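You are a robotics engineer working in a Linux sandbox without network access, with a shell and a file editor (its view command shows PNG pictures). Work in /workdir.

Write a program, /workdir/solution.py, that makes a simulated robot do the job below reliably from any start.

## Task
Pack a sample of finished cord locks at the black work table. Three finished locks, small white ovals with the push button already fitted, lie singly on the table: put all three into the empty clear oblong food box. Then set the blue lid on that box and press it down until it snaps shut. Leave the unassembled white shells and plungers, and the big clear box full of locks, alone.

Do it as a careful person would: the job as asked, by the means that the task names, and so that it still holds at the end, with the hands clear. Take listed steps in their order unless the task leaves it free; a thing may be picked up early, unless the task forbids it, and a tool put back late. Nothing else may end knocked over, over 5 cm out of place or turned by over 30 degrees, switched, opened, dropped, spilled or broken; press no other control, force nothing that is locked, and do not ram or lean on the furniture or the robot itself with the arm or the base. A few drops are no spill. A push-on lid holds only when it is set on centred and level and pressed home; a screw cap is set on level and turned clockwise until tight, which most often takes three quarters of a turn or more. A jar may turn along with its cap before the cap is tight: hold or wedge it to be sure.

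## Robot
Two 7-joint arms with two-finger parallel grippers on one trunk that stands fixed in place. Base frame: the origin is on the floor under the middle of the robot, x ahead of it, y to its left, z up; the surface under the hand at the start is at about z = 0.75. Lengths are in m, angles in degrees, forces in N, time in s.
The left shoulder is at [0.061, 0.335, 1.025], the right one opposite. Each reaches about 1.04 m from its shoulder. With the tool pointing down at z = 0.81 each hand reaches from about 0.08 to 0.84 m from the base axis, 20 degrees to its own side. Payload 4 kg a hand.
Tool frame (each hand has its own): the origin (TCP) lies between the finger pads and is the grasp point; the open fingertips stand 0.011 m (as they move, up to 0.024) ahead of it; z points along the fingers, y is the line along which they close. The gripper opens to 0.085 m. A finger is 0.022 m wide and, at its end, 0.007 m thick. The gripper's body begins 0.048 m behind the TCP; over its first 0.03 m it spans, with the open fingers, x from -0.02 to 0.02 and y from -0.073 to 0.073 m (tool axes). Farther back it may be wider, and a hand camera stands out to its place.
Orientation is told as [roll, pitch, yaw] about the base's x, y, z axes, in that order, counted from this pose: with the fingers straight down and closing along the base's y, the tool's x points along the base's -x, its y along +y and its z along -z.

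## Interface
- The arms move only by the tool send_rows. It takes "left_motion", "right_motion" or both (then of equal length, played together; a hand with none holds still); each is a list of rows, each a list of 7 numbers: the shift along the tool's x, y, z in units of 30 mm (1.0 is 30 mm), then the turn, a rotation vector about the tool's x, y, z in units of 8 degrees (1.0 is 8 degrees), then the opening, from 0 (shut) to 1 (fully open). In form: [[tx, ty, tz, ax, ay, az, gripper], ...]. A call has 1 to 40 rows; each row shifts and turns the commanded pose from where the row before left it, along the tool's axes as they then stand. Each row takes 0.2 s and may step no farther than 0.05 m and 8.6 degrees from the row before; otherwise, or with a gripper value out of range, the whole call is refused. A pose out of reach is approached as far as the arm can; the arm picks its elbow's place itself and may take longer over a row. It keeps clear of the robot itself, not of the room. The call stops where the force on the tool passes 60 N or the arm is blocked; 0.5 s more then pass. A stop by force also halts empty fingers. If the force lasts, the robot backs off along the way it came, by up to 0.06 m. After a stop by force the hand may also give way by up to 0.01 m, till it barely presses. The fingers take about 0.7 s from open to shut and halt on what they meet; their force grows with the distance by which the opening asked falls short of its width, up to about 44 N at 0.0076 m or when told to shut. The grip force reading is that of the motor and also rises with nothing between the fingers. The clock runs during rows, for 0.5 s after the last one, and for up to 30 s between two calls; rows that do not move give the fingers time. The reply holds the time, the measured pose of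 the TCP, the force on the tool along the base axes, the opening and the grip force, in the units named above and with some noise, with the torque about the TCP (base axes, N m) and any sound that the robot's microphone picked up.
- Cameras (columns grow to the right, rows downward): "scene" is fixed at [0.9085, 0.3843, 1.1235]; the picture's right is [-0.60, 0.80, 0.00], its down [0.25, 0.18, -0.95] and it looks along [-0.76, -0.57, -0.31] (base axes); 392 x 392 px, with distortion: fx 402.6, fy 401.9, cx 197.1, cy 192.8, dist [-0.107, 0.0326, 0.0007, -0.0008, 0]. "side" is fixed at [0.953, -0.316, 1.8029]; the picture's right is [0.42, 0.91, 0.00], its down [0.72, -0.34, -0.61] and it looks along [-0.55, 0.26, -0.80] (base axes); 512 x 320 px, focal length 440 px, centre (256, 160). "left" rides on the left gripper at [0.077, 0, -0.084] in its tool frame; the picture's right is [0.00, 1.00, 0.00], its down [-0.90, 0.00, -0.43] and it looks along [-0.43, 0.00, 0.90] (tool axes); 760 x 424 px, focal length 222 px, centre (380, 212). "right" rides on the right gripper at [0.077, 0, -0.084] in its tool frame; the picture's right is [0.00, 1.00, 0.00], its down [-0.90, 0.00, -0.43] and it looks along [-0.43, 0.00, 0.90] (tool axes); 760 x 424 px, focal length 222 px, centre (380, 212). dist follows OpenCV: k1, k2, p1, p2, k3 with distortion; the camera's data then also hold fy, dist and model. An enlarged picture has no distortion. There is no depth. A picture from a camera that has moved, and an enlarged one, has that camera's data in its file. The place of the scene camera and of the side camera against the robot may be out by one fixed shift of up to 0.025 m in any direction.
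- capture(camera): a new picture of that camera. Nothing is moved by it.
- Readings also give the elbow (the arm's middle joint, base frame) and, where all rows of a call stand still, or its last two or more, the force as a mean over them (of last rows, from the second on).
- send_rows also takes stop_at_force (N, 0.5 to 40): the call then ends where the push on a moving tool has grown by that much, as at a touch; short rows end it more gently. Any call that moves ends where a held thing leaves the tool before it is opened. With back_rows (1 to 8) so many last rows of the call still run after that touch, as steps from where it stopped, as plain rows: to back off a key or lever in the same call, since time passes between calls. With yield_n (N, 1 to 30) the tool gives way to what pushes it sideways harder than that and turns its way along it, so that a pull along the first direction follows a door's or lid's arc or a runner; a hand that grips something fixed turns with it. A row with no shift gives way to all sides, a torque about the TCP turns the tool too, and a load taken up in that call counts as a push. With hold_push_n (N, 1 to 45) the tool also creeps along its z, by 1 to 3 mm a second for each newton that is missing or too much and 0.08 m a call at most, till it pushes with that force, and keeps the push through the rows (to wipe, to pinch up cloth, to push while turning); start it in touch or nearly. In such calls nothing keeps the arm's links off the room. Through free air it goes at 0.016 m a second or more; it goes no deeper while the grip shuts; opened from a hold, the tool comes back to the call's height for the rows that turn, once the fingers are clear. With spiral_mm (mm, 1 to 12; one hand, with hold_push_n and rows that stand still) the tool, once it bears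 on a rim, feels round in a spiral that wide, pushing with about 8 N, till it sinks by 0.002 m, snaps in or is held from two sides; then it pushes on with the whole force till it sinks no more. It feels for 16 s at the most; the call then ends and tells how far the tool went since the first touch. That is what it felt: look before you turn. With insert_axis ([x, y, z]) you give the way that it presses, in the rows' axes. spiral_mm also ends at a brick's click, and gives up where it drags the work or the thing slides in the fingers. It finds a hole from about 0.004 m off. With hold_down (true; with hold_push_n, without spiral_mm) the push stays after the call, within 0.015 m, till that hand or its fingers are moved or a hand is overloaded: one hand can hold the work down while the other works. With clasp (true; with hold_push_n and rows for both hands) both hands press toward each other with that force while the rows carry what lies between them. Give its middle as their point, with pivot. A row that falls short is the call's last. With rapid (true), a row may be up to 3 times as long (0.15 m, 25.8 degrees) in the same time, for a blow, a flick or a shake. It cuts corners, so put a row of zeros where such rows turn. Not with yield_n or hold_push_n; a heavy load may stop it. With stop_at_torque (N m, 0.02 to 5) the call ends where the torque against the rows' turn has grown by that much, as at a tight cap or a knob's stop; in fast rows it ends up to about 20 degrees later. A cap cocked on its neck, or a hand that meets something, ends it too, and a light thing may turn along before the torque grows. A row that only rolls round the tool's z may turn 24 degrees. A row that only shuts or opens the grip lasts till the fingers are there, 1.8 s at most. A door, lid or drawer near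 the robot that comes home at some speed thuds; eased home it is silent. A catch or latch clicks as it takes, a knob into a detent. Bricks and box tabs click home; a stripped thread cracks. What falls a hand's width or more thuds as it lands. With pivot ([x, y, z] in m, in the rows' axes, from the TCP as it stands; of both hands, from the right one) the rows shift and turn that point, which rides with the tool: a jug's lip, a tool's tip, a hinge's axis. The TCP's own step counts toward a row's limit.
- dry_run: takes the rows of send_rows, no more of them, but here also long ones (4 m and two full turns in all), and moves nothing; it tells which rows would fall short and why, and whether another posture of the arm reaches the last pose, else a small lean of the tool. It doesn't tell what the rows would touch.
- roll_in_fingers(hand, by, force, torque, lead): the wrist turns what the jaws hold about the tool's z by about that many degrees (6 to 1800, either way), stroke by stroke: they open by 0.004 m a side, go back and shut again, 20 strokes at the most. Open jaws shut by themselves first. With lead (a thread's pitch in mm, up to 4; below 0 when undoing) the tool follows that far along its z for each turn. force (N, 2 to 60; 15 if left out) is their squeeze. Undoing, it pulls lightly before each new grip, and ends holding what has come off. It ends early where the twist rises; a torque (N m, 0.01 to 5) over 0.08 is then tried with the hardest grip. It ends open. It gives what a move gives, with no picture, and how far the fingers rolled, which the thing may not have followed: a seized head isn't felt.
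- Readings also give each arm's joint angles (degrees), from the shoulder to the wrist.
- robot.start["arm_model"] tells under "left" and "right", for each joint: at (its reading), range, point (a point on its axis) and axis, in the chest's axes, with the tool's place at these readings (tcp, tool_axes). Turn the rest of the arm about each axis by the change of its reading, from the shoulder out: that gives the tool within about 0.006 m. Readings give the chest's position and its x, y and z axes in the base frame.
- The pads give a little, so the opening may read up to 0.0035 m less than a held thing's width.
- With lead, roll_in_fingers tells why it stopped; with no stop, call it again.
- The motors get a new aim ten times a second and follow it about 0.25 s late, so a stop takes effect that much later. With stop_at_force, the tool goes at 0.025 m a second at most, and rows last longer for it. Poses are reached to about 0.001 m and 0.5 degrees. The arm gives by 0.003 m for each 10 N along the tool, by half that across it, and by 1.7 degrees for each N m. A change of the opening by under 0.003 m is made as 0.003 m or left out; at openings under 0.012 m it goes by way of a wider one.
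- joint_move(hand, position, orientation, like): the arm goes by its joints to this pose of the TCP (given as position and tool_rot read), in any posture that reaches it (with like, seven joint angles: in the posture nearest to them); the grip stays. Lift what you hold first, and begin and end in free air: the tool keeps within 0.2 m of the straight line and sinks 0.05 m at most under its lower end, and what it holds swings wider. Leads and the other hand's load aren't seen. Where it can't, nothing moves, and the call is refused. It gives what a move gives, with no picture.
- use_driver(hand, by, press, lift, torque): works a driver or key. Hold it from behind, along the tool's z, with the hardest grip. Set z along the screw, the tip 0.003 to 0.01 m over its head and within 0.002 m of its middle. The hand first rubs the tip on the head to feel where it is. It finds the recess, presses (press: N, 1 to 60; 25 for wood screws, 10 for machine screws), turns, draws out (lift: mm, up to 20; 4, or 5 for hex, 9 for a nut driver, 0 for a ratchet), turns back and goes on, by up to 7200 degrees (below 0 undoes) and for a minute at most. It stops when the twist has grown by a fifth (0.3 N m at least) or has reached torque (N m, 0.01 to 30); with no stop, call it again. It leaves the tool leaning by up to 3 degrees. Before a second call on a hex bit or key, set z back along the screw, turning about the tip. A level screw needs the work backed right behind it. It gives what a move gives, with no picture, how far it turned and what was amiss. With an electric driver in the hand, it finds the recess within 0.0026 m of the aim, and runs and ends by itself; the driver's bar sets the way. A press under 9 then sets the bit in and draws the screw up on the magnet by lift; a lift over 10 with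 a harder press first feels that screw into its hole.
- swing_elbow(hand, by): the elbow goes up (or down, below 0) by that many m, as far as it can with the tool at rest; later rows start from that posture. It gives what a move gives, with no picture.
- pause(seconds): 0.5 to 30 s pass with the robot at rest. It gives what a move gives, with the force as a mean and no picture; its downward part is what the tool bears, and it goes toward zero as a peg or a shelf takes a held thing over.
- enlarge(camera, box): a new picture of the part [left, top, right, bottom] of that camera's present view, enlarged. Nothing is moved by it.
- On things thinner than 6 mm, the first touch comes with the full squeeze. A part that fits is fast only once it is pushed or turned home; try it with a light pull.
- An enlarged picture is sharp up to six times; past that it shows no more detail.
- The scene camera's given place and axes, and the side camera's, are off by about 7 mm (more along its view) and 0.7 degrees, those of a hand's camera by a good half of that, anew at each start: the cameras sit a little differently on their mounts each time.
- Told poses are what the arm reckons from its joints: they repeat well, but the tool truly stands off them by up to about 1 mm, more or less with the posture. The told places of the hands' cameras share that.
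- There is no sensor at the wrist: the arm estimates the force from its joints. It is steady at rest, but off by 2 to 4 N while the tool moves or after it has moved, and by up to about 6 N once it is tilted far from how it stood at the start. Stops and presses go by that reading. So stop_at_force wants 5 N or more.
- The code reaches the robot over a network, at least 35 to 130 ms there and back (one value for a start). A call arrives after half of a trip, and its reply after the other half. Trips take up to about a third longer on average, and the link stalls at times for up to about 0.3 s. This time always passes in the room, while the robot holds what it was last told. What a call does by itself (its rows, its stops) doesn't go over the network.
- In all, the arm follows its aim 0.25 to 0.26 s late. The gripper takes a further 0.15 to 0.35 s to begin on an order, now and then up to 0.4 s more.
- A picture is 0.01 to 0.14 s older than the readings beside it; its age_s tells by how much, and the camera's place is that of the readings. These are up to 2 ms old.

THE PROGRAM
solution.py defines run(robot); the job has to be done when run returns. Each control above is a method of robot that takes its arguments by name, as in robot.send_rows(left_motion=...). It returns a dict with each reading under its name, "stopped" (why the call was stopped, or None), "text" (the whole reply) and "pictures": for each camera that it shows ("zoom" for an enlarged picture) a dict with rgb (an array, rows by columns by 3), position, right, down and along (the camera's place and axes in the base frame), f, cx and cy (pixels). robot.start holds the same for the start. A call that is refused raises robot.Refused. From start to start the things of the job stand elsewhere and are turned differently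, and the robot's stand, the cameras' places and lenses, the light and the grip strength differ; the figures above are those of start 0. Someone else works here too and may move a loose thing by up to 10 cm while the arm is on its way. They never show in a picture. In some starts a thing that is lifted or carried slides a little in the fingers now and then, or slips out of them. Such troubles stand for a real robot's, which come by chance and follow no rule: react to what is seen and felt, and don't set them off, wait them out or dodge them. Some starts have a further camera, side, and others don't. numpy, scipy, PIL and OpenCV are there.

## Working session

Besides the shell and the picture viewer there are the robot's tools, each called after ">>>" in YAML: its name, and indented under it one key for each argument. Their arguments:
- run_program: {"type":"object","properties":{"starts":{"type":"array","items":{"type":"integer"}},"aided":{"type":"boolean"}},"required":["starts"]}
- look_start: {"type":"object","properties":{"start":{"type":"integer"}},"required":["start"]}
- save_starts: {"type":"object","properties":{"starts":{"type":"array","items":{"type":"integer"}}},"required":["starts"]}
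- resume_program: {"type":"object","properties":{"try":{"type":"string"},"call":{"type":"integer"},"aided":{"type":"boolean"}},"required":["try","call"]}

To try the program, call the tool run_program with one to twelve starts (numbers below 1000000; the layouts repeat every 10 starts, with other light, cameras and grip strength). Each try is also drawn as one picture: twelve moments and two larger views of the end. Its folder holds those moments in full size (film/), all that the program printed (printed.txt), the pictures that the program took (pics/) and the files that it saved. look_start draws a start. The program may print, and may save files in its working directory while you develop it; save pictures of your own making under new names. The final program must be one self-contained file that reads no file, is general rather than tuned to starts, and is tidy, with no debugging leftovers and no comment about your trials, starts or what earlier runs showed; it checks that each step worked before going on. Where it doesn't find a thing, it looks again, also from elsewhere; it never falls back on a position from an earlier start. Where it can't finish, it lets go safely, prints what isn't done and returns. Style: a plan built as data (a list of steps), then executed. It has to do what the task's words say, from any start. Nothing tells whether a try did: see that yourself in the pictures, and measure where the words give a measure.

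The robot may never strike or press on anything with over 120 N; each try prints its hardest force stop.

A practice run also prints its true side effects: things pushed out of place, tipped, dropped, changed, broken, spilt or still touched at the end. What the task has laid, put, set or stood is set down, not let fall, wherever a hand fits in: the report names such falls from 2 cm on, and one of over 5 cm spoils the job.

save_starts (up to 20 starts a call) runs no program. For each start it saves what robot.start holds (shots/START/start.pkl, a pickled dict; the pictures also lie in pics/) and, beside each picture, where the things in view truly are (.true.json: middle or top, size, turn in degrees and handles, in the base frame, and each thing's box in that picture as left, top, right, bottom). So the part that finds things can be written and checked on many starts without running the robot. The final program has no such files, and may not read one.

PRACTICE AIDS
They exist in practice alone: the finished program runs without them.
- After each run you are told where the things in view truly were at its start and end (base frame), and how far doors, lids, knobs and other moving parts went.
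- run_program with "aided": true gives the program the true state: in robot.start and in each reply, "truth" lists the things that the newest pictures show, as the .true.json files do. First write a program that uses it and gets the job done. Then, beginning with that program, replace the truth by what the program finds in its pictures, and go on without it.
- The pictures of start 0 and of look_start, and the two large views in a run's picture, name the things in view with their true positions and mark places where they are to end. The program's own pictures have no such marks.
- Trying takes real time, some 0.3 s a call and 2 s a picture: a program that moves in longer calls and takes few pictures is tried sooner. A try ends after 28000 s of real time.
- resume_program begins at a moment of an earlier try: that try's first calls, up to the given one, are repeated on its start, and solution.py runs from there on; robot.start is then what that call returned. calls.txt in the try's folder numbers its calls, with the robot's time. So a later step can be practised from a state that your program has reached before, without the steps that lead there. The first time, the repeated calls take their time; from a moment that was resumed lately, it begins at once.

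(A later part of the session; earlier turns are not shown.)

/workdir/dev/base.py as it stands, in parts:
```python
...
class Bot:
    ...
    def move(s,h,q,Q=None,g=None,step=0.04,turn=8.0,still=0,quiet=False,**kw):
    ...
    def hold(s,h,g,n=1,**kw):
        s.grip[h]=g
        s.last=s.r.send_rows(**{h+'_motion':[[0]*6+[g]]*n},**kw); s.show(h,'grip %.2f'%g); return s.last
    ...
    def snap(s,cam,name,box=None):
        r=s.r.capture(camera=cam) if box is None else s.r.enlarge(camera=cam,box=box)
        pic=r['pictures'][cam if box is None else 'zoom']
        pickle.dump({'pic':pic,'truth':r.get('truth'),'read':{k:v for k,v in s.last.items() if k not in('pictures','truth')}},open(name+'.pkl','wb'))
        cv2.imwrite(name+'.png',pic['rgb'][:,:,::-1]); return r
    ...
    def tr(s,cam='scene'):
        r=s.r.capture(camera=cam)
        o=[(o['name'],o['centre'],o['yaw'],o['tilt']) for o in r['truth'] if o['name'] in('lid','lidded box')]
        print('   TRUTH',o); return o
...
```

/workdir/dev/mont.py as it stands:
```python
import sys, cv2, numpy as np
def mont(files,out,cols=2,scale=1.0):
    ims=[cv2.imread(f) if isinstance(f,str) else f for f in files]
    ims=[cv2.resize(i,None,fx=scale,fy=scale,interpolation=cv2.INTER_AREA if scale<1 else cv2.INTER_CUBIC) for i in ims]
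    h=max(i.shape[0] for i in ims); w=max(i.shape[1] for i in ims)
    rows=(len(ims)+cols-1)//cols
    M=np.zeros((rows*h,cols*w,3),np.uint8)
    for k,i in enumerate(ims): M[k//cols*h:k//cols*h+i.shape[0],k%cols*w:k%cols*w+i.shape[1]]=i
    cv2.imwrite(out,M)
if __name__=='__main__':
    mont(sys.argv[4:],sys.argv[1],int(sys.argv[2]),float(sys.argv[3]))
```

>>> resume_program:
  try: "runs/008_start0"
  call: 72
  aided: true

```text
start 0: the program ran to its end; ended at 120 s after 23 calls; force stops 0; side effects: none; picture: runs/009_start0/film.png
truly, at the start (base frame, m): finished cord lock middle [0.58, 0.03, 0.754], turned 90.0 degrees; lidded box middle [0.381, -0.09, 0.78], turned -170.0 degrees; finished cord lock middle [0.44, -0.23, 0.754], turned 90.0 degrees; finished cord lock middle [0.36, -0.21, 0.754], turned 90.0 degrees; cord lock button middle [0.447, -0.23, 0.754], slid to -0.0 (shut 0.0, open 0.004); bench scale tare button middle [0.584, -0.185, 0.769], slid to -0.0 (shut 0.0, open 0.002); cord lock button middle [0.367, -0.21, 0.754], slid to -0.0 (shut 0.0, open 0.004); parts scoop middle [0.648, -0.262, 0.771], turned -180.0 degrees; lid middle [0.46, 0.121, 0.763], turned 90.0 degrees; spring stock bag middle [0.622, -0.445, 0.761]; bench scale middle [0.67, -0.13, 0.759], turned -90.0 degrees; cord lock button middle [0.587, 0.03, 0.754], slid to -0.0 (shut 0.0, open 0.004); shell stock bag middle [0.619, -0.551, 0.766]; clear cup middle [0.755, -0.465, 0.785], turned 90.0 degrees; purple cord bag middle [0.826, -0.317, 0.785]; long lilac cord middle [0.826, -0.314, 0.782]
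truly, at the end (base frame, m): finished cord lock middle [0.366, -0.097, 0.758], turned -170.0 degrees; lidded box middle [0.384, -0.083, 0.78], turned -170.0 degrees; finished cord lock middle [0.405, -0.09, 0.758], turned -169.0 degrees; finished cord lock middle [0.38, -0.068, 0.758], turned -170.0 degrees; lid middle [0.384, -0.083, 0.811], turned 10.0 degrees; cord lock button middle [0.404, -0.083, 0.758], slid to -0.0 (shut 0.0, open 0.004); cord lock button middle [0.378, -0.061, 0.758], slid to -0.0 (shut 0.0, open 0.004); bench scale tare button middle [0.584, -0.185, 0.769], slid to -0.0 (shut 0.0, open 0.002); bench scale middle [0.67, -0.13, 0.759], turned -90.0 degrees; parts scoop middle [0.648, -0.262, 0.771], turned -180.0 degrees; spring stock bag middle [0.622, -0.445, 0.761]; shell stock bag middle [0.619, -0.551, 0.766]; scorched reject shell middle [0.565, -0.72, 0.754], turned 125.0 degrees; clear cup middle [0.755, -0.465, 0.785], turned 90.0 degrees
truly, parts that move: cord lock button slides from 0 (shut) to 4 (open) mm: -0 at the start, -0 to -0 on the way, -0 at the end; bench scale tare button slides from 0 (shut) to 2 (open) mm: -0 at the start, -0 to -0 on the way, -0 at the end
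02] w 0.0257 0.1 ['heard: snap']
move [ 0.3777 -0.0416  0.8705] | 99.3 l [0.3777, -0.0413, 0.8712] [-0.1, -0.1, 9.8] F [-0.9, -1.1, 0.8] M [0.26, -0.15, -0.16] w 0.0257 0.1 []
   TRUTH [('lidded box', [0.384, -0.083, 0.78], -170.0, 0), ('lid', [0.384, -0.084, 0.811], 10.0, 0)]
move [ 0.384 -0.084  0.855] | 101.2 l [0.3838, -0.0833, 0.8547] [-0.1, 0.0, 9.8] F [-0.8, 0.2, 0.6] M [0.27, 0.14, 0.14] w 0.0 35.1 []
move [ 0.384 -0.084  0.82 ] | 103.8 l [0.3841, -0.0835, 0.8401] [-0.1, 0.0, 9.8] F [-2.4, -0.2, 2.1] M [0.41, -0.19, 0.15] w 0.0 34.0 ['stopped in row 10 (left hand): F']
move [ 0.384  -0.084   0.8386] | 105.0 l [0.3841, -0.0835, 0.8401] [-0.1, 0.0, 9.8] F [-2.8, 0.1, 4.2] M [0.41, -0.2, 0.15] w 0.0 33.4 []
move [ 0.384  -0.084   0.8371] | 106.2 l [0.3842, -0.0836, 0.84] [-0.1, 0.0, 9.8] F [-3.3, 0.8, 7.7] M [0.46, -0.19, 0.13] w 0.0 33.8 []
move [ 0.384  -0.084   0.8356] | 107.5 l [0.3842, -0.0837, 0.8399] [-0.1, 0.0, 9.8] F [-3.5, 1.1, 9.4] M [0.48, -0.16, 0.12] w 0.0 34.0 []
move [ 0.384  -0.084   0.8341] | 108.7 l [0.3843, -0.0838, 0.8398] [-0.2, 0.0, 9.8] F [-4.3, 2.2, 13.0] M [0.5, -0.16, 0.15] w 0.0 34.0 []
move [ 0.384  -0.084   0.8326] | 109.9 l [0.3843, -0.084, 0.8398] [-0.2, -0.1, 9.8] F [-4.5, 2.5, 14.6] M [0.51, -0.16, 0.14] w 0.0 33.6 []
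move [ 0.384  -0.084   0.8311] | 111.1 l [0.3844, -0.0841, 0.8397] [-0.3, -0.1, 9.8] F [-4.3, 2.6, 17.5] M [0.48, -0.16, 0.15] w 0.0 33.4 []
move [ 0.384  -0.084   0.8296] | 112.3 l [0.3845, -0.0842, 0.8397] [-0.3, -0.2, 9.8] F [-4.7, 2.6, 19.5] M [0.51, -0.15, 0.13] w 0.0 33.9 []
move [ 0.384  -0.084   0.8281] | 113.6 l [0.3846, -0.0845, 0.8396] [-0.4, -0.2, 9.8] F [-5.3, 3.9, 22.6] M [0.49, -0.12, 0.15] w 0.0 34.0 []
move [ 0.384  -0.084   0.8266] | 114.8 l [0.3849, -0.085, 0.8396] [-0.4, -0.2, 9.8] F [-5.6, 4.3, 24.7] M [0.51, -0.12, 0.17] w 0.0 33.5 []
move [ 0.384  -0.084   0.8251] | 116.0 l [0.385, -0.0852, 0.8396] [-0.5, -0.3, 9.8] F [-5.1, 3.5, 25.8] M [0.48, -0.13, 0.17] w 0.0 34.4 []
move [ 0.384  -0.084   0.8236] | 117.2 l [0.3851, -0.0854, 0.8395] [-0.5, -0.3, 9.8] F [-5.6, 4.2, 29.3] M [0.53, -0.1, 0.14] w 0.0 34.4 []
move [ 0.384  -0.084   0.8221] | 118.4 l [0.3852, -0.0855, 0.8396] [-0.6, -0.3, 9.8] F [-5.8, 5.1, 31.0] M [0.5, -0.07, 0.15] w 0.0 34.5 []
move [ 0.384 -0.084  0.87 ] | 119.5 l [0.3838, -0.0832, 0.8697] [-0.1, 0.0, 9.7] F [-1.4, -0.2, -0.8] M [0.28, -0.22, -0.1] w 0.0 36.1 []
   TRUTH [('lidded box', [0.384, -0.083, 0.78], -170.0, 0), ('lid', [0.384, -0.083, 0.811], 10.0, 0)]
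```

```bash
cd /workdir; R=$(ls -d runs/* | tail -1); cat $R/printed.txt | cut -c1-260; python3 dev/mont.py dbg/m.png 2 1 $R/a.png $R/b.png $R/al.png $R/bl.png
```

```text
grip 0.30 | 98.4 l [0.3777, -0.0416, 0.8404] [-0.1, -0.1, 9.8] F [-1.2, -0.4, 0.0] M [0.18, -0.02, -0.02] w 0.0257 0.1 ['heard: snap']
move [ 0.3777 -0.0416  0.8705] | 99.3 l [0.3777, -0.0413, 0.8712] [-0.1, -0.1, 9.8] F [-0.9, -1.1, 0.8] M [0.26, -0.15, -0.16] w 0.0257 0.1 []
   TRUTH [('lidded box', [0.384, -0.083, 0.78], -170.0, 0), ('lid', [0.384, -0.084, 0.811], 10.0, 0)]
move [ 0.384 -0.084  0.855] | 101.2 l [0.3838, -0.0833, 0.8547] [-0.1, 0.0, 9.8] F [-0.8, 0.2, 0.6] M [0.27, 0.14, 0.14] w 0.0 35.1 []
move [ 0.384 -0.084  0.82 ] | 103.8 l [0.3841, -0.0835, 0.8401] [-0.1, 0.0, 9.8] F [-2.4, -0.2, 2.1] M [0.41, -0.19, 0.15] w 0.0 34.0 ['stopped in row 10 (left hand): F']
move [ 0.384  -0.084   0.8386] | 105.0 l [0.3841, -0.0835, 0.8401] [-0.1, 0.0, 9.8] F [-2.8, 0.1, 4.2] M [0.41, -0.2, 0.15] w 0.0 33.4 []
move [ 0.384  -0.084   0.8371] | 106.2 l [0.3842, -0.0836, 0.84] [-0.1, 0.0, 9.8] F [-3.3, 0.8, 7.7] M [0.46, -0.19, 0.13] w 0.0 33.8 []
move [ 0.384  -0.084   0.8356] | 107.5 l [0.3842, -0.0837, 0.8399] [-0.1, 0.0, 9.8] F [-3.5, 1.1, 9.4] M [0.48, -0.16, 0.12] w 0.0 34.0 []
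move [ 0.384  -0.084   0.8341] | 108.7 l [0.3843, -0.0838, 0.8398] [-0.2, 0.0, 9.8] F [-4.3, 2.2, 13.0] M [0.5, -0.16, 0.15] w 0.0 34.0 []
move [ 0.384  -0.084   0.8326] | 109.9 l [0.3843, -0.084, 0.8398] [-0.2, -0.1, 9.8] F [-4.5, 2.5, 14.6] M [0.51, -0.16, 0.14] w 0.0 33.6 []
move [ 0.384  -0.084   0.8311] | 111.1 l [0.3844, -0.0841, 0.8397] [-0.3, -0.1, 9.8] F [-4.3, 2.6, 17.5] M [0.48, -0.16, 0.15] w 0.0 33.4 []
move [ 0.384  -0.084   0.8296] | 112.3 l [0.3845, -0.0842, 0.8397] [-0.3, -0.2, 9.8] F [-4.7, 2.6, 19.5] M [0.51, -0.15, 0.13] w 0.0 33.9 []
move [ 0.384  -0.084   0.8281] | 113.6 l [0.3846, -0.0845, 0.8396] [-0.4, -0.2, 9.8] F [-5.3, 3.9, 22.6] M [0.49, -0.12, 0.15] w 0.0 34.0 []
move [ 0.384  -0.084   0.8266] | 114.8 l [0.3849, -0.085, 0.8396] [-0.4, -0.2, 9.8] F [-5.6, 4.3, 24.7] M [0.51, -0.12, 0.17] w 0.0 33.5 []
move [ 0.384  -0.084   0.8251] | 116.0 l [0.385, -0.0852, 0.8396] [-0.5, -0.3, 9.8] F [-5.1, 3.5, 25.8] M [0.48, -0.13, 0.17] w 0.0 34.4 []
move [ 0.384  -0.084   0.8236] | 117.2 l [0.3851, -0.0854, 0.8395] [-0.5, -0.3, 9.8] F [-5.6, 4.2, 29.3] M [0.53, -0.1, 0.14] w 0.0 34.4 []
move [ 0.384  -0.084   0.8221] | 118.4 l [0.3852, -0.0855, 0.8396] [-0.6, -0.3, 9.8] F [-5.8, 5.1, 31.0] M [0.5, -0.07, 0.15] w 0.0 34.5 []
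move [ 0.384 -0.084  0.87 ] | 119.5 l [0.3838, -0.0832, 0.8697] [-0.1, 0.0, 9.7] F [-1.4, -0.2, -0.8] M [0.28, -0.22, -0.1] w 0.0 36.1 []
   TRUTH [('lidded box', [0.384, -0.083, 0.78], -170.0, 0), ('lid', [0.384, -0.083, 0.811], 10.0, 0)]
```

View /workdir/dbg/m.png

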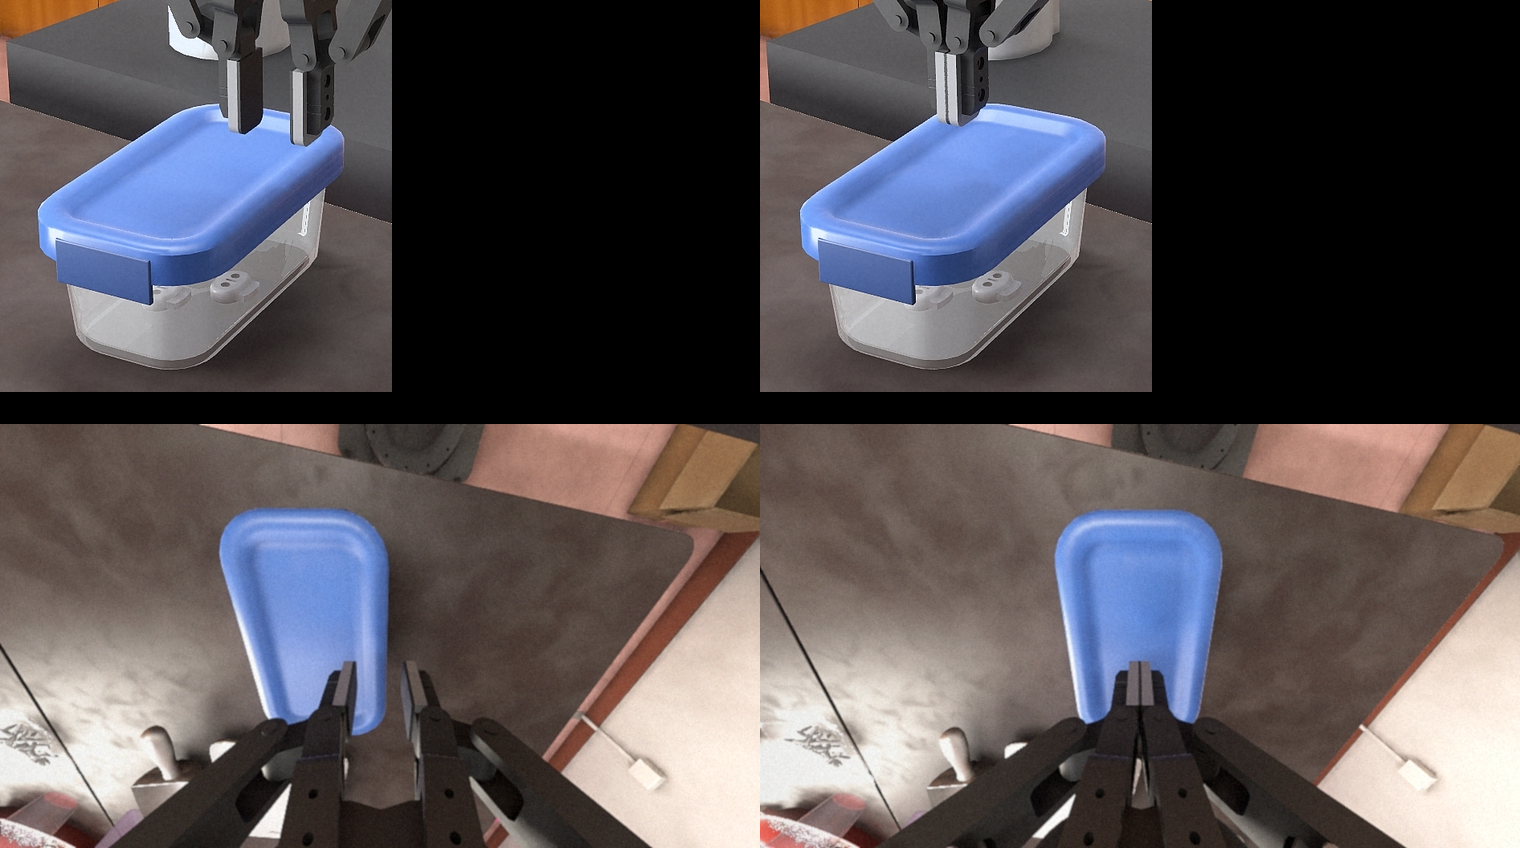

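```bash
cd /workdir; cat > dev/e7.py <<'EOF'
def pull(b,h,p,R):
    b.move(h,p+[0,0,0.02],R,g=0.3,still=2)
    b.move(h,[p[0],p[1],0.8415],R,step=0.004,still=2)
    b.hold(h,0,2)
    b.move(h,[p[0],p[1],0.848],R,step=0.002,still=2); b.tr()
    b.move(h,[p[0],p[1],0.8425],R,step=0.002,still=2)
    b.hold(h,0.3,2)
    b.move(h,[p[0],p[1],0.87],R); b.tr()
def run(robot):
    b=Bot(robot); h='left'; b.grip[h]=0
    b.hold(h,0.3,4)
    p,R=b.cmd[h]
    b.move(h,p+[0,0,0.03],R)
    t={o[0]:o for o in b.tr()}
    pull(b,h,p,R)
    c=np.array(t['lid'][1])
    b.move(h,[c[0],c[1],0.855],R,g=0,still=2)
    b.move(h,[c[0],c[1],0.842],R,step=0.002,still=2)
    for k in range(14):
        b.move(h,b.cmd[h][0]-[0,0,0.0007 if k<8 else 0.003],still=2)
    b.move(h,[c[0],c[1],0.87],R)
    b.tr()
    pull(b,h,p,R)
EOF
cat dev/base.py dev/e7.py > solution.py
```

```text
(no output)
```

>>> resume_program:
  try: "runs/008_start0"
  call: 70
  aided: true

```text
start 0: the program ran to its end; ended at 141 s after 39 calls; force stops 0; side effects: none; picture: runs/010_start0/film.png
truly, at the start (base frame, m): finished cord lock middle [0.58, 0.03, 0.754], turned 90.0 degrees; lidded box middle [0.381, -0.09, 0.78], turned -170.0 degrees; finished cord lock middle [0.44, -0.23, 0.754], turned 90.0 degrees; finished cord lock middle [0.36, -0.21, 0.754], turned 90.0 degrees; cord lock button middle [0.447, -0.23, 0.754], slid to -0.0 (shut 0.0, open 0.004); bench scale tare button middle [0.584, -0.185, 0.769], slid to -0.0 (shut 0.0, open 0.002); cord lock button middle [0.367, -0.21, 0.754], slid to -0.0 (shut 0.0, open 0.004); parts scoop middle [0.648, -0.262, 0.771], turned -180.0 degrees; lid middle [0.46, 0.121, 0.763], turned 90.0 degrees; spring stock bag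 middle [0.622, -0.445, 0.761]; bench scale middle [0.67, -0.13, 0.759], turned -90.0 degrees; cord lock button middle [0.587, 0.03, 0.754], slid to -0.0 (shut 0.0, open 0.004); shell stock bag middle [0.619, -0.551, 0.766]; clear cup middle [0.755, -0.465, 0.785], turned 90.0 degrees; purple cord bag middle [0.826, -0.317, 0.785]; long lilac cord middle [0.826, -0.314, 0.782]
truly, at the end (base frame, m): finished cord lock middle [0.366, -0.086, 0.758], turned -168.0 degrees; lidded box middle [0.382, -0.07, 0.78], turned -168.0 degrees; finished cord lock middle [0.405, -0.075, 0.758], turned -167.0 degrees; finished cord lock middle [0.377, -0.052, 0.758], turned -168.0 degrees; lid middle [0.382, -0.07, 0.811], turned 12.0 degrees; bench scale tare button middle [0.584, -0.185, 0.769], slid to -0.0 (shut 0.0, open 0.002); bench scale middle [0.67, -0.13, 0.759], turned -90.0 degrees; spring stock bag middle [0.622, -0.445, 0.761]; parts scoop middle [0.648, -0.262, 0.771], turned -180.0 degrees; shell stock bag middle [0.619, -0.551, 0.766]; scorched reject shell middle [0.565, -0.72, 0.754], turned 125.0 degrees; clear cup middle [0.755, -0.465, 0.785], turned 90.0 degrees
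truly, parts that move: cord lock button slides from 0 (shut) to 4 (open) mm: -0 at the start, -0 to -0 on the way, -0 at the end; bench scale tare button slides from 0 (shut) to 2 (open) mm: -0 at the start, -0 to -0 on the way, -0 at the end
 8.4] M [0.26, 0.03, 0.0] w 0.0 34.1 []
move [ 0.384  -0.083   0.8364] | 121.8 l [0.3844, -0.0834, 0.8399] [-0.2, 0.0, 9.8] F [-0.7, 0.3, 9.7] M [0.26, 0.01, 0.02] w 0.0 33.9 []
move [ 0.384  -0.083   0.8334] | 123.0 l [0.3844, -0.0835, 0.8398] [-0.2, 0.0, 9.8] F [-1.8, 1.8, 15.1] M [0.29, 0.02, 0.03] w 0.0 33.8 []
move [ 0.384  -0.083   0.8304] | 124.2 l [0.3845, -0.0837, 0.8397] [-0.2, 0.0, 9.8] F [-2.6, 2.6, 18.4] M [0.31, 0.02, 0.01] w 0.0 33.8 []
move [ 0.384  -0.083   0.8274] | 125.4 l [0.3846, -0.0839, 0.8397] [-0.3, -0.1, 9.8] F [-3.3, 4.2, 23.6] M [0.3, 0.07, 0.02] w 0.0 34.3 []
move [ 0.384  -0.083   0.8244] | 126.6 l [0.3848, -0.0843, 0.8396] [-0.3, -0.1, 9.8] F [-4.4, 5.4, 29.0] M [0.36, 0.08, -0.01] w 0.0 33.6 []
move [ 0.384  -0.083   0.8214] | 127.9 l [0.385, -0.0849, 0.8394] [-0.5, -0.2, 9.8] F [-4.3, 5.6, 33.7] M [0.33, 0.12, 0.01] w 0.0 33.8 []
move [ 0.384  -0.083   0.8184] | 129.1 l [0.3853, -0.0854, 0.8394] [-0.5, -0.2, 9.8] F [-5.0, 7.0, 38.5] M [0.38, 0.2, 0.02] w 0.0 34.0 []
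move [ 0.384 -0.083  0.87 ] | 130.1 l [0.3834, -0.0825, 0.8696] [-0.1, 0.1, 9.8] F [-1.5, 0.0, 0.1] M [0.1, -0.43, -0.02] w 0.0 35.7 []
   TRUTH [('lidded box', [0.382, -0.069, 0.78], -169.0, 0), ('lid', [0.381, -0.069, 0.811], 11.0, 0)]
move [ 0.3779 -0.0413  0.8642] | 131.6 l [0.3773, -0.0413, 0.8642] [0.0, 0.2, 9.8] F [-1.2, -1.1, 0.5] M [0.36, -0.2, -0.15] w 0.0261 0.0 []
move [ 0.3779 -0.0413  0.8415] | 133.8 l [0.3777, -0.0415, 0.8437] [0.1, 0.1, 9.8] F [-0.7, 0.3, 6.7] M [0.18, -0.04, 0.0] w 0.0261 1.2 []
grip 0.00 | 135.5 l [0.3781, -0.0422, 0.8435] [0.0, 0.0, 9.8] F [-0.6, -0.5, 6.8] M [0.08, -0.16, -0.06] w 0.0 34.2 []
move [ 0.3779 -0.0413  0.848 ] | 136.8 l [0.3773, -0.0411, 0.847] [0.1, 0.1, 9.8] F [-0.7, -0.6, -0.4] M [0.14, -0.09, -0.21] w 0.0 34.1 ['stopped in row 5 (left hand): the held thing left the tool; the commanded pose is now the measured one']
   TRUTH [('lidded box', [0.383, -0.079, 0.78], -170.0, 0), ('lid', [0.383, -0.079, 0.811], 10.0, 0)]
move [ 0.3779 -0.0413  0.8425] | 138.5 l [0.3776, -0.0412, 0.8439] [0.1, 0.0, 9.8] F [-1.7, -1.5, 2.9] M [0.24, -0.19, -0.07] w 0.0 34.0 []
grip 0.30 | 140.1 l [0.3776, -0.0411, 0.8429] [0.1, 0.0, 9.8] F [-1.2, -1.9, 2.9] M [0.25, -0.08, -0.1] w 0.0261 0.0 []
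move [ 0.3779 -0.0413  0.87  ] | 140.9 l [0.3773, -0.0409, 0.8704] [0.1, -0.1, 9.8] F [-1.2, -1.1, -0.3] M [0.14, -0.07, 0.01] w 0.0261 0.1 []
   TRUTH [('lidded box', [0.382, -0.07, 0.78], -168.0, 0), ('lid', [0.382, -0.07, 0.811], 12.0, 0)]
```

```bash
cd /workdir; R=$(ls -d runs/* | tail -1); cat $R/printed.txt | cut -c1-260 | head -20
```

```text
grip 0.30 | 97.0 l [0.3778, -0.0414, 0.8443] [0.1, 0.2, 9.8] F [-1.2, -0.1, 0.1] M [0.07, -0.09, -0.04] w 0.0257 0.1 []
move [ 0.3779 -0.0413  0.8742] | 97.8 l [0.3769, -0.0409, 0.8747] [0.0, 0.2, 9.8] F [-0.5, -0.4, 0.0] M [0.36, -0.14, -0.04] w 0.0257 0.1 []
   TRUTH [('lidded box', [0.384, -0.083, 0.78], -170.0, 0), ('lid', [0.384, -0.083, 0.811], 10.0, 0)]
move [ 0.3779 -0.0413  0.8642] | 99.2 l [0.3775, -0.0411, 0.8643] [0.1, 0.2, 9.8] F [-0.7, -0.5, 1.2] M [0.16, -0.11, 0.0] w 0.0257 0.0 []
move [ 0.3779 -0.0413  0.8415] | 101.4 l [0.3777, -0.0411, 0.8418] [0.1, 0.2, 9.8] F [-1.0, 0.0, 1.4] M [0.26, -0.01, 0.08] w 0.0257 0.0 []
grip 0.00 | 102.8 l [0.3777, -0.0415, 0.8434] [0.0, 0.1, 9.8] F [-0.4, -0.8, 3.4] M [0.35, 0.1, 0.01] w 0.0 33.7 []
move [ 0.3779 -0.0413  0.848 ] | 104.1 l [0.3777, -0.0411, 0.8474] [0.0, 0.2, 9.8] F [-0.9, 0.2, 0.4] M [0.15, 0.01, 0.02] w 0.0 35.0 ['heard: snap\nstopped in row 4 (left hand): the held thing left the tool; the commanded pose is now the measured one']
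   TRUTH [('lidded box', [0.383, -0.078, 0.78], -170.0, 0), ('lid', [0.383, -0.078, 0.811], 10.0, 0)]
move [ 0.3779 -0.0413  0.8425] | 105.8 l [0.3779, -0.0411, 0.8438] [0.0, 0.2, 9.8] F [-1.2, -0.7, 2.1] M [0.28, -0.05, 0.15] w 0.0 35.1 []
grip 0.30 | 107.2 l [0.3781, -0.0416, 0.8429] [0.0, 0.2, 9.8] F [0.1, -1.5, 1.0] M [0.38, 0.15, 0.19] w 0.0261 0.0 []
move [ 0.3779 -0.0413  0.87  ] | 108.1 l [0.3778, -0.0411, 0.8701] [0.0, 0.1, 9.7] F [-1.1, 0.5, -1.2] M [0.02, -0.04, -0.13] w 0.0261 0.0 []
   TRUTH [('lidded box', [0.383, -0.07, 0.78], -169.0, 0), ('lid', [0.382, -0.069, 0.811], 11.0, 0)]
move [ 0.384 -0.083  0.855] | 109.6 l [0.3842, -0.083, 0.8549] [0.0, 0.2, 9.8] F [0.1, 0.3, -0.1] M [0.13, 0.12, -0.07] w 0.0 35.0 []
move [ 0.384 -0.083  0.842] | 112.0 l [0.384, -0.0831, 0.8417] [0.0, 0.2, 9.8] F [-0.2, 0.3, 1.6] M [0.12, 0.05, -0.01] w 0.0 35.8 []
move [ 0.384  -0.083   0.8413] | 113.2 l [0.384, -0.083, 0.8406] [0.0, 0.2, 9.8] F [-1.9, -0.9, 2.0] M [0.37, -0.19, 0.0] w 0.0 34.8 []
move [ 0.384  -0.083   0.8406] | 114.5 l [0.384, -0.0831, 0.8407] [0.0, 0.2, 9.8] F [-1.7, -0.6, 1.9] M [0.33, -0.16, -0.01] w 0.0 35.2 []
move [ 0.384  -0.083   0.8399] | 115.7 l [0.3843, -0.0833, 0.8401] [0.0, 0.1, 9.8] F [-0.5, -0.5, 3.2] M [0.2, -0.03, 0.0] w 0.0 33.6 []
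move [ 0.384  -0.083   0.8392] | 116.9 l [0.3843, -0.0833, 0.8401] [0.0, 0.1, 9.8] F [-0.8, -0.1, 5.0] M [0.29, -0.02, -0.03] w 0.0 34.0 []
move [ 0.384  -0.083   0.8385] | 118.1 l [0.3843, -0.0833, 0.84] [0.0, 0.1, 9.8] F [-1.3, 0.5, 6.9] M [0.27, -0.04, 0.0] w 0.0 34.1 []
move [ 0.384  -0.083   0.8378] | 119.3 l [0.3843, -0.0833, 0.84] [0.0, 0.1, 9.8] F [-1.2, 0.5, 6.8] M [0.26, -0.04, -0.02] w 0.0 34.1 []
```

```bash
cd /workdir; cat > dev/e7.py <<'EOF'
def pull(b,h,p,R):
    b.move(h,p+[0,0,0.02],R,g=0.3,still=2)
    b.move(h,[p[0],p[1],0.8385],R,step=0.004,still=2)
    b.hold(h,0,2)
    b.move(h,[p[0],p[1],0.850],R,step=0.002,still=2); b.tr()
    b.snap('scene','p',[120,190,220,290])
    b.move(h,[p[0],p[1],0.8415],R,step=0.002,still=2)
    b.hold(h,0.3,2)
    b.move(h,[p[0],p[1],0.87],R); b.tr()
def run(robot):
    b=Bot(robot); h='left'; b.grip[h]=0
    b.hold(h,0.3,4)
    p,R=b.cmd[h]
    b.move(h,p+[0,0,0.03],R)
    t={o[0]:o for o in b.tr()}
    c=np.array(t['lid'][1])
    b.move(h,[c[0],c[1],0.855],R,g=0,still=2)
    b.move(h,[c[0],c[1],0.842],R,step=0.002,still=2)
    for k in range(14):
        b.move(h,b.cmd[h][0]-[0,0,0.0007 if k<8 else 0.003],still=2)
    print(b.last.keys())
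    b.move(h,[c[0],c[1],0.87],R)
    b.tr()
    pull(b,h,p,R)
EOF
cat dev/base.py dev/e7.py > solution.py
```

```text
(no output)
```

>>> resume_program:
  try: "runs/008_start0"
  call: 70
  aided: true

```text
start 0: the program ran to its end; ended at 132 s after 31 calls; force stops 0; side effects: none; picture: runs/011_start0/film.png
truly, at the start (base frame, m): finished cord lock middle [0.58, 0.03, 0.754], turned 90.0 degrees; lidded box middle [0.381, -0.09, 0.78], turned -170.0 degrees; finished cord lock middle [0.44, -0.23, 0.754], turned 90.0 degrees; finished cord lock middle [0.36, -0.21, 0.754], turned 90.0 degrees; cord lock button middle [0.447, -0.23, 0.754], slid to -0.0 (shut 0.0, open 0.004); bench scale tare button middle [0.584, -0.185, 0.769], slid to -0.0 (shut 0.0, open 0.002); cord lock button middle [0.367, -0.21, 0.754], slid to -0.0 (shut 0.0, open 0.004); parts scoop middle [0.648, -0.262, 0.771], turned -180.0 degrees; lid middle [0.46, 0.121, 0.763], turned 90.0 degrees; spring stock bag middle [0.622, -0.445, 0.761]; bench scale middle [0.67, -0.13, 0.759], turned -90.0 degrees; cord lock button middle [0.587, 0.03, 0.754], slid to -0.0 (shut 0.0, open 0.004); shell stock bag middle [0.619, -0.551, 0.766]; clear cup middle [0.755, -0.465, 0.785], turned 90.0 degrees; purple cord bag middle [0.826, -0.317, 0.785]; long lilac cord middle [0.826, -0.314, 0.782]
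truly, at the end (base frame, m): finished cord lock middle [0.366, -0.097, 0.758], turned -170.0 degrees; lidded box middle [0.384, -0.083, 0.78], turned -170.0 degrees; finished cord lock middle [0.406, -0.089, 0.758], turned -170.0 degrees; finished cord lock middle [0.38, -0.065, 0.758], turned -170.0 degrees; lid middle [0.384, -0.083, 0.809], turned 10.0 degrees; cord lock button middle [0.379, -0.058, 0.758], slid to -0.0 (shut 0.0, open 0.004); cord lock button middle [0.405, -0.082, 0.758], slid to -0.0 (shut 0.0, open 0.004); bench scale tare button middle [0.584, -0.185, 0.769], slid to -0.0 (shut 0.0, open 0.002); bench scale middle [0.67, -0.13, 0.759], turned -90.0 degrees; spring stock bag middle [0.622, -0.445, 0.761]; parts scoop middle [0.648, -0.262, 0.771], turned -180.0 degrees; shell stock bag middle [0.619, -0.551, 0.766]; scorched reject shell middle [0.565, -0.72, 0.754], turned 125.0 degrees; clear cup middle [0.755, -0.465, 0.785], turned 90.0 degrees
truly, parts that move: cord lock button slides from 0 (shut) to 4 (open) mm: -0 at the start, -0 to -0 on the way, -0 at the end; bench scale tare button slides from 0 (shut) to 2 (open) mm: -0 at the start, -0 to -0 on the way, -0 at the end
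8] F [-2.2, 1.7, 16.1] M [0.4, -0.09, 0.02] w 0.0 33.8 ['heard: snap']
move [ 0.384  -0.083   0.8274] | 115.3 l [0.384, -0.0838, 0.8386] [-0.1, 0.0, 9.8] F [-4.0, 3.5, 21.5] M [0.45, -0.11, 0.05] w 0.0 33.8 []
move [ 0.384  -0.083   0.8244] | 116.5 l [0.3839, -0.0839, 0.8383] [-0.3, -0.1, 9.8] F [-4.0, 4.2, 26.4] M [0.41, -0.09, 0.06] w 0.0 34.0 []
move [ 0.384  -0.083   0.8214] | 117.7 l [0.3841, -0.0842, 0.8383] [-0.3, -0.1, 9.8] F [-4.7, 5.5, 31.6] M [0.45, -0.03, 0.05] w 0.0 34.7 []
move [ 0.384  -0.083   0.8184] | 118.9 l [0.3843, -0.0844, 0.8382] [-0.5, -0.2, 9.8] F [-4.6, 5.4, 36.2] M [0.48, 0.04, 0.05] w 0.0 34.1 []
dict_keys(['stopped', 'text', 'time_s', 'left_position', 'left_tool_rot', 'left_wrist_force', 'left_mean force', 'left_moment', 'left_gripper_width', 'left_grip_force', 'left_joint angles', 'left_elbow', 'right_position', 'right_tool_rot', 'right_wrist_force', 'right_mean force', 'right_moment', 'right_gripper_width', 'right_grip_force', 'right_joint angles', 'right_elbow', "left joints allow a turn about the tool's z of", 'chest position', 'chest axes', 'truth', 'pictures'])
move [ 0.384 -0.083  0.87 ] | 120.0 l [0.3835, -0.0829, 0.8699] [0.0, 0.2, 9.7] F [-0.7, -1.3, -0.8] M [0.39, -0.19, -0.02] w 0.0 35.3 []
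   TRUTH [('lidded box', [0.384, -0.083, 0.78], -170.0, 0), ('lid', [0.384, -0.083, 0.809], 10.0, 0)]
move [ 0.3779 -0.0413  0.8642] | 121.5 l [0.3781, -0.0413, 0.8643] [0.0, 0.2, 9.8] F [-0.8, -1.5, 0.4] M [0.3, -0.22, 0.07] w 0.0261 0.1 []
move [ 0.3779 -0.0413  0.8385] | 123.9 l [0.3775, -0.0414, 0.8387] [0.0, 0.2, 9.8] F [-0.6, 0.0, 2.6] M [0.1, -0.12, 0.17] w 0.0261 0.1 []
grip 0.00 | 125.4 l [0.3777, -0.0423, 0.8394] [-0.2, 0.1, 9.7] F [-1.0, -0.3, 3.9] M [0.02, -0.08, -0.01] w 0.0119 44.4 []
move [ 0.3779 -0.0413  0.85  ] | 127.6 l [0.3775, -0.0408, 0.8499] [0.1, 0.2, 9.8] F [-0.9, -0.2, -1.3] M [0.3, -0.09, -0.02] w 0.0119 44.0 []
   TRUTH [('lidded box', [0.384, -0.083, 0.791], -170.0, 0), ('lid', [0.384, -0.083, 0.82], 10.0, 0)]
move [ 0.3779 -0.0413  0.8415] | 129.9 l [0.3777, -0.041, 0.8409] [0.1, 0.2, 9.8] F [0.3, -0.5, 0.2] M [0.28, 0.23, 0.04] w 0.0119 44.2 []
grip 0.30 | 131.3 l [0.3778, -0.041, 0.8411] [0.1, 0.2, 9.8] F [0.3, -0.7, 1.7] M [0.27, 0.19, 0.01] w 0.0257 0.0 []
move [ 0.3779 -0.0413  0.87  ] | 132.1 l [0.3771, -0.0406, 0.8702] [0.0, 0.2, 9.8] F [-0.9, -0.8, -0.9] M [0.5, -0.13, -0.04] w 0.0257 0.0 []
   TRUTH [('lidded box', [0.384, -0.083, 0.78], -170.0, 0), ('lid', [0.384, -0.083, 0.809], 10.0, 0)]
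```

```bash
cd /workdir; R=$(ls -d runs/* | tail -1); cat $R/printed.txt | cut -c1-260 | head -16
```

```text
grip 0.30 | 97.0 l [0.3778, -0.0414, 0.8443] [0.1, 0.2, 9.8] F [-1.2, -0.1, 0.1] M [0.07, -0.09, -0.04] w 0.0257 0.1 []
move [ 0.3779 -0.0413  0.8742] | 98.0 l [0.3771, -0.0408, 0.8747] [0.0, 0.2, 9.8] F [-0.3, 0.0, -0.2] M [0.27, -0.09, -0.11] w 0.0257 0.1 []
   TRUTH [('lidded box', [0.384, -0.083, 0.78], -170.0, 0), ('lid', [0.384, -0.083, 0.811], 10.0, 0)]
move [ 0.384 -0.083  0.855] | 99.5 l [0.3834, -0.0831, 0.8553] [0.0, 0.2, 9.8] F [-0.7, 0.3, 2.1] M [-0.04, -0.12, -0.1] w 0.0 35.3 []
move [ 0.384 -0.083  0.842] | 101.9 l [0.3832, -0.0827, 0.8423] [0.0, 0.2, 9.8] F [-1.3, 0.1, 1.6] M [0.11, -0.19, 0.04] w 0.0 35.5 []
move [ 0.384  -0.083   0.8413] | 103.1 l [0.3832, -0.0829, 0.8411] [0.0, 0.2, 9.8] F [-0.8, -0.8, 2.0] M [0.29, -0.11, 0.0] w 0.0 35.3 []
move [ 0.384  -0.083   0.8406] | 104.3 l [0.3834, -0.083, 0.8402] [0.0, 0.2, 9.8] F [0.0, -1.0, 2.2] M [0.26, -0.05, 0.05] w 0.0 33.5 []
move [ 0.384  -0.083   0.8399] | 105.6 l [0.3834, -0.0829, 0.8402] [0.0, 0.2, 9.8] F [-0.4, -0.9, 2.0] M [0.29, -0.11, 0.04] w 0.0 33.7 []
move [ 0.384  -0.083   0.8392] | 106.8 l [0.3835, -0.0831, 0.84] [0.0, 0.2, 9.8] F [0.2, -1.6, 4.0] M [0.36, -0.06, 0.11] w 0.0 34.1 []
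move [ 0.384  -0.083   0.8385] | 108.0 l [0.3835, -0.0831, 0.8399] [0.0, 0.2, 9.8] F [-0.1, -0.9, 6.2] M [0.34, -0.02, 0.07] w 0.0 34.1 []
move [ 0.384  -0.083   0.8378] | 109.2 l [0.3835, -0.0832, 0.8399] [0.0, 0.2, 9.8] F [-0.4, -1.0, 6.0] M [0.32, -0.12, 0.07] w 0.0 34.1 []
move [ 0.384  -0.083   0.8371] | 110.4 l [0.3836, -0.0834, 0.8398] [0.0, 0.2, 9.8] F [-0.7, -0.6, 7.7] M [0.36, -0.08, 0.04] w 0.0 34.0 []
move [ 0.384  -0.083   0.8364] | 111.6 l [0.3837, -0.0834, 0.8398] [0.0, 0.1, 9.8] F [-0.4, -0.6, 7.9] M [0.34, -0.05, 0.07] w 0.0 33.3 []
move [ 0.384  -0.083   0.8334] | 112.8 l [0.3836, -0.0836, 0.8396] [-0.2, 0.1, 9.8] F [-0.7, 0.1, 12.6] M [0.33, -0.03, 0.04] w 0.0 33.7 []
move [ 0.384  -0.083   0.8304] | 114.1 l [0.3838, -0.0835, 0.8387] [-0.1, 0.0, 9.8] F [-2.2, 1.7, 16.1] M [0.4, -0.09, 0.02] w 0.0 33.8 ['heard: snap']
move [ 0.384  -0.083   0.8274] | 115.3 l [0.384, -0.0838, 0.8386] [-0.1, 0.0, 9.8] F [-4.0, 3.5, 21.5] M [0.45, -0.11, 0.05] w 0.0 33.8 []
```

```bash
cd /workdir; tail -5 runs/009_start0/calls.txt; cat > dev/e8.py <<'EOF'
def run(robot):
    b=Bot(robot); h='left'
    p=np.array([0.3779,-0.0413,0.845]); R=b.cmd[h][1]
    b.move(h,p+[0,0,0.02],R,g=0.3,still=2)
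    b.move(h,[p[0],p[1],0.8385],R,step=0.004,still=2)
    b.hold(h,0,2)
    b.move(h,[p[0],p[1],0.855],R,step=0.002,still=2); b.tr()
    b.snap('scene','p',[120,190,220,290])
    b.move(h,[p[0],p[1],0.8425],R,step=0.002,still=2)
    b.hold(h,0.3,2)
    b.move(h,[p[0],p[1],0.87],R); b.tr()
    b.move(h,[0.384,-0.083,0.85],R,g=0,still=2)
    for z in (0.838,0.83,0.82,0.81,0.805): b.move(h,[0.384,-0.083,z],R,step=0.002,still=2)
    b.move(h,[0.384,-0.083,0.87],R); b.tr()
EOF
cat dev/base.py dev/e8.py > solution.py
```

```text
91 118.4 s send_rows
92 119.5 s send_rows
93 119.6 s capture
94 119.7 s enlarge
95 119.8 s capture
```

>>> resume_program:
  try: "runs/009_start0"
  call: 92
  aided: true

```text
start 0: the program ran to its end; ended at 145 s after 18 calls; force stops 1, the hardest at 62 N; side effects: none; picture: runs/012_start0/film.png
truly, at the start (base frame, m): finished cord lock middle [0.58, 0.03, 0.754], turned 90.0 degrees; lidded box middle [0.381, -0.09, 0.78], turned -170.0 degrees; finished cord lock middle [0.44, -0.23, 0.754], turned 90.0 degrees; finished cord lock middle [0.36, -0.21, 0.754], turned 90.0 degrees; cord lock button middle [0.447, -0.23, 0.754], slid to -0.0 (shut 0.0, open 0.004); bench scale tare button middle [0.584, -0.185, 0.769], slid to -0.0 (shut 0.0, open 0.002); cord lock button middle [0.367, -0.21, 0.754], slid to -0.0 (shut 0.0, open 0.004); parts scoop middle [0.648, -0.262, 0.771], turned -180.0 degrees; lid middle [0.46, 0.121, 0.763], turned 90.0 degrees; spring stock bag middle [0.622, -0.445, 0.761]; bench scale middle [0.67, -0.13, 0.759], turned -90.0 degrees; cord lock button middle [0.587, 0.03, 0.754], slid to -0.0 (shut 0.0, open 0.004); shell stock bag middle [0.619, -0.551, 0.766]; clear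 cup middle [0.755, -0.465, 0.785], turned 90.0 degrees; purple cord bag middle [0.826, -0.317, 0.785]; long lilac cord middle [0.826, -0.314, 0.782]
truly, at the end (base frame, m): finished cord lock middle [0.368, -0.103, 0.758], turned -170.0 degrees; lidded box middle [0.386, -0.086, 0.78], turned -171.0 degrees; finished cord lock middle [0.408, -0.096, 0.758], turned -168.0 degrees; finished cord lock middle [0.381, -0.07, 0.758], turned -171.0 degrees; lid middle [0.386, -0.087, 0.811], turned 9.0 degrees; cord lock button middle [0.406, -0.09, 0.758], slid to -0.0 (shut 0.0, open 0.004); cord lock button middle [0.38, -0.064, 0.758], slid to -0.0 (shut 0.0, open 0.004); bench scale tare button middle [0.584, -0.185, 0.769], slid to -0.0 (shut 0.0, open 0.002); bench scale middle [0.67, -0.13, 0.759], turned -90.0 degrees; parts scoop middle [0.648, -0.262, 0.771], turned -180.0 degrees; spring stock bag middle [0.622, -0.445, 0.761]; shell stock bag middle [0.619, -0.551, 0.766]; scorched reject shell middle [0.565, -0.72, 0.754], turned 125.0 degrees; clear cup middle [0.755, -0.465, 0.785], turned 90.0 degrees
truly, parts that move: cord lock button slides from 0 (shut) to 4 (open) mm: -0 at the start, -0 to -0 on the way, -0 at the end; bench scale tare button slides from 0 (shut) to 2 (open) mm: -0 at the start, -0 to -0 on the way, -0 at the end
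move [ 0.3779 -0.0413  0.865 ] | 120.9 l [0.3779, -0.0417, 0.8646] [-0.1, 0.0, 9.8] F [-1.4, -0.1, 0.2] M [0.28, -0.14, 0.07] w 0.0261 0.0 []
move [ 0.3779 -0.0413  0.8385] | 123.3 l [0.3785, -0.0425, 0.8397] [-0.2, -0.1, 9.7] F [-0.8, -0.9, 4.1] M [0.17, 0.16, 0.07] w 0.0261 0.1 []
grip 0.00 | 124.7 l [0.3782, -0.0429, 0.8403] [-0.3, -0.1, 9.6] F [-1.9, -0.8, 4.2] M [0.09, -0.06, 0.0] w 0.0119 43.6 []
move [ 0.3779 -0.0413  0.855 ] | 127.5 l [0.3779, -0.0418, 0.8543] [0.0, 0.1, 9.7] F [-1.1, 0.3, -2.0] M [0.18, -0.02, -0.04] w 0.0119 44.0 []
   TRUTH [('lidded box', [0.383, -0.084, 0.794], -171.0, 0), ('lid', [0.383, -0.084, 0.824], 10.0, 0)]
move [ 0.3779 -0.0413  0.8425] | 130.2 l [0.3779, -0.0418, 0.8419] [0.0, 0.1, 9.7] F [-0.3, -0.4, -0.6] M [0.21, 0.06, 0.06] w 0.0119 43.7 []
grip 0.30 | 131.6 l [0.378, -0.0419, 0.8418] [0.0, 0.0, 9.7] F [-0.5, -0.1, 0.8] M [0.16, 0.02, 0.05] w 0.0257 0.2 []
move [ 0.3779 -0.0413  0.87  ] | 132.4 l [0.3781, -0.0419, 0.8698] [-0.1, 0.0, 9.7] F [-0.4, -0.8, -0.9] M [0.24, 0.02, 0.01] w 0.0257 0.0 []
   TRUTH [('lidded box', [0.383, -0.083, 0.78], -171.0, 0), ('lid', [0.383, -0.084, 0.811], 9.0, 0)]
move [ 0.384 -0.083  0.85 ] | 134.0 l [0.3839, -0.0834, 0.849] [0.0, 0.1, 9.7] F [-0.3, -0.7, 0.3] M [0.3, -0.03, -0.1] w 0.0 35.8 []
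move [ 0.384 -0.083  0.838] | 136.4 l [0.3842, -0.0837, 0.8399] [-0.1, 0.0, 9.7] F [-1.8, 1.5, 6.4] M [0.31, -0.01, -0.02] w 0.0 33.8 []
move [ 0.384 -0.083  0.83 ] | 138.4 l [0.3845, -0.0843, 0.8398] [-0.3, -0.2, 9.7] F [-3.1, 3.3, 17.8] M [0.34, 0.02, 0.01] w 0.0 34.2 []
move [ 0.384 -0.083  0.82 ] | 140.7 l [0.3848, -0.085, 0.8393] [-0.4, -0.3, 9.7] F [-6.2, 8.0, 35.4] M [0.48, 0.16, -0.01] w 0.0 33.8 []
move [ 0.384 -0.083  0.81 ] | 142.7 l [0.3853, -0.0858, 0.8391] [-0.8, -0.4, 9.6] F [-7.6, 10.8, 51.7] M [0.51, 0.26, -0.01] w 0.0 34.1 []
move [ 0.384 -0.083  0.805] | 144.0 l [0.3862, -0.087, 0.8401] [-0.8, -0.4, 9.6] F [-1.8, 0.6, 2.0] M [0.24, -0.11, -0.06] w 0.0 33.4 ['stops so far: 1, the hardest at 62 N\nstopped in row 4 (left hand): the force on the tool passed its limit at 62 N (the readings are from after the stop); the commanded pose is now the measured one']
move [ 0.384 -0.083  0.87 ] | 145.0 l [0.3859, -0.0857, 0.8994] [-0.9, -0.5, 9.6] F [-0.3, 0.1, -0.4] M [0.15, -0.05, 0.09] w 0.0 35.4 ['stops so far: 1, the hardest at 62 N']
   TRUTH [('lidded box', [0.386, -0.086, 0.78], -171.0, 0), ('lid', [0.386, -0.087, 0.811], 9.0, 0)]
```

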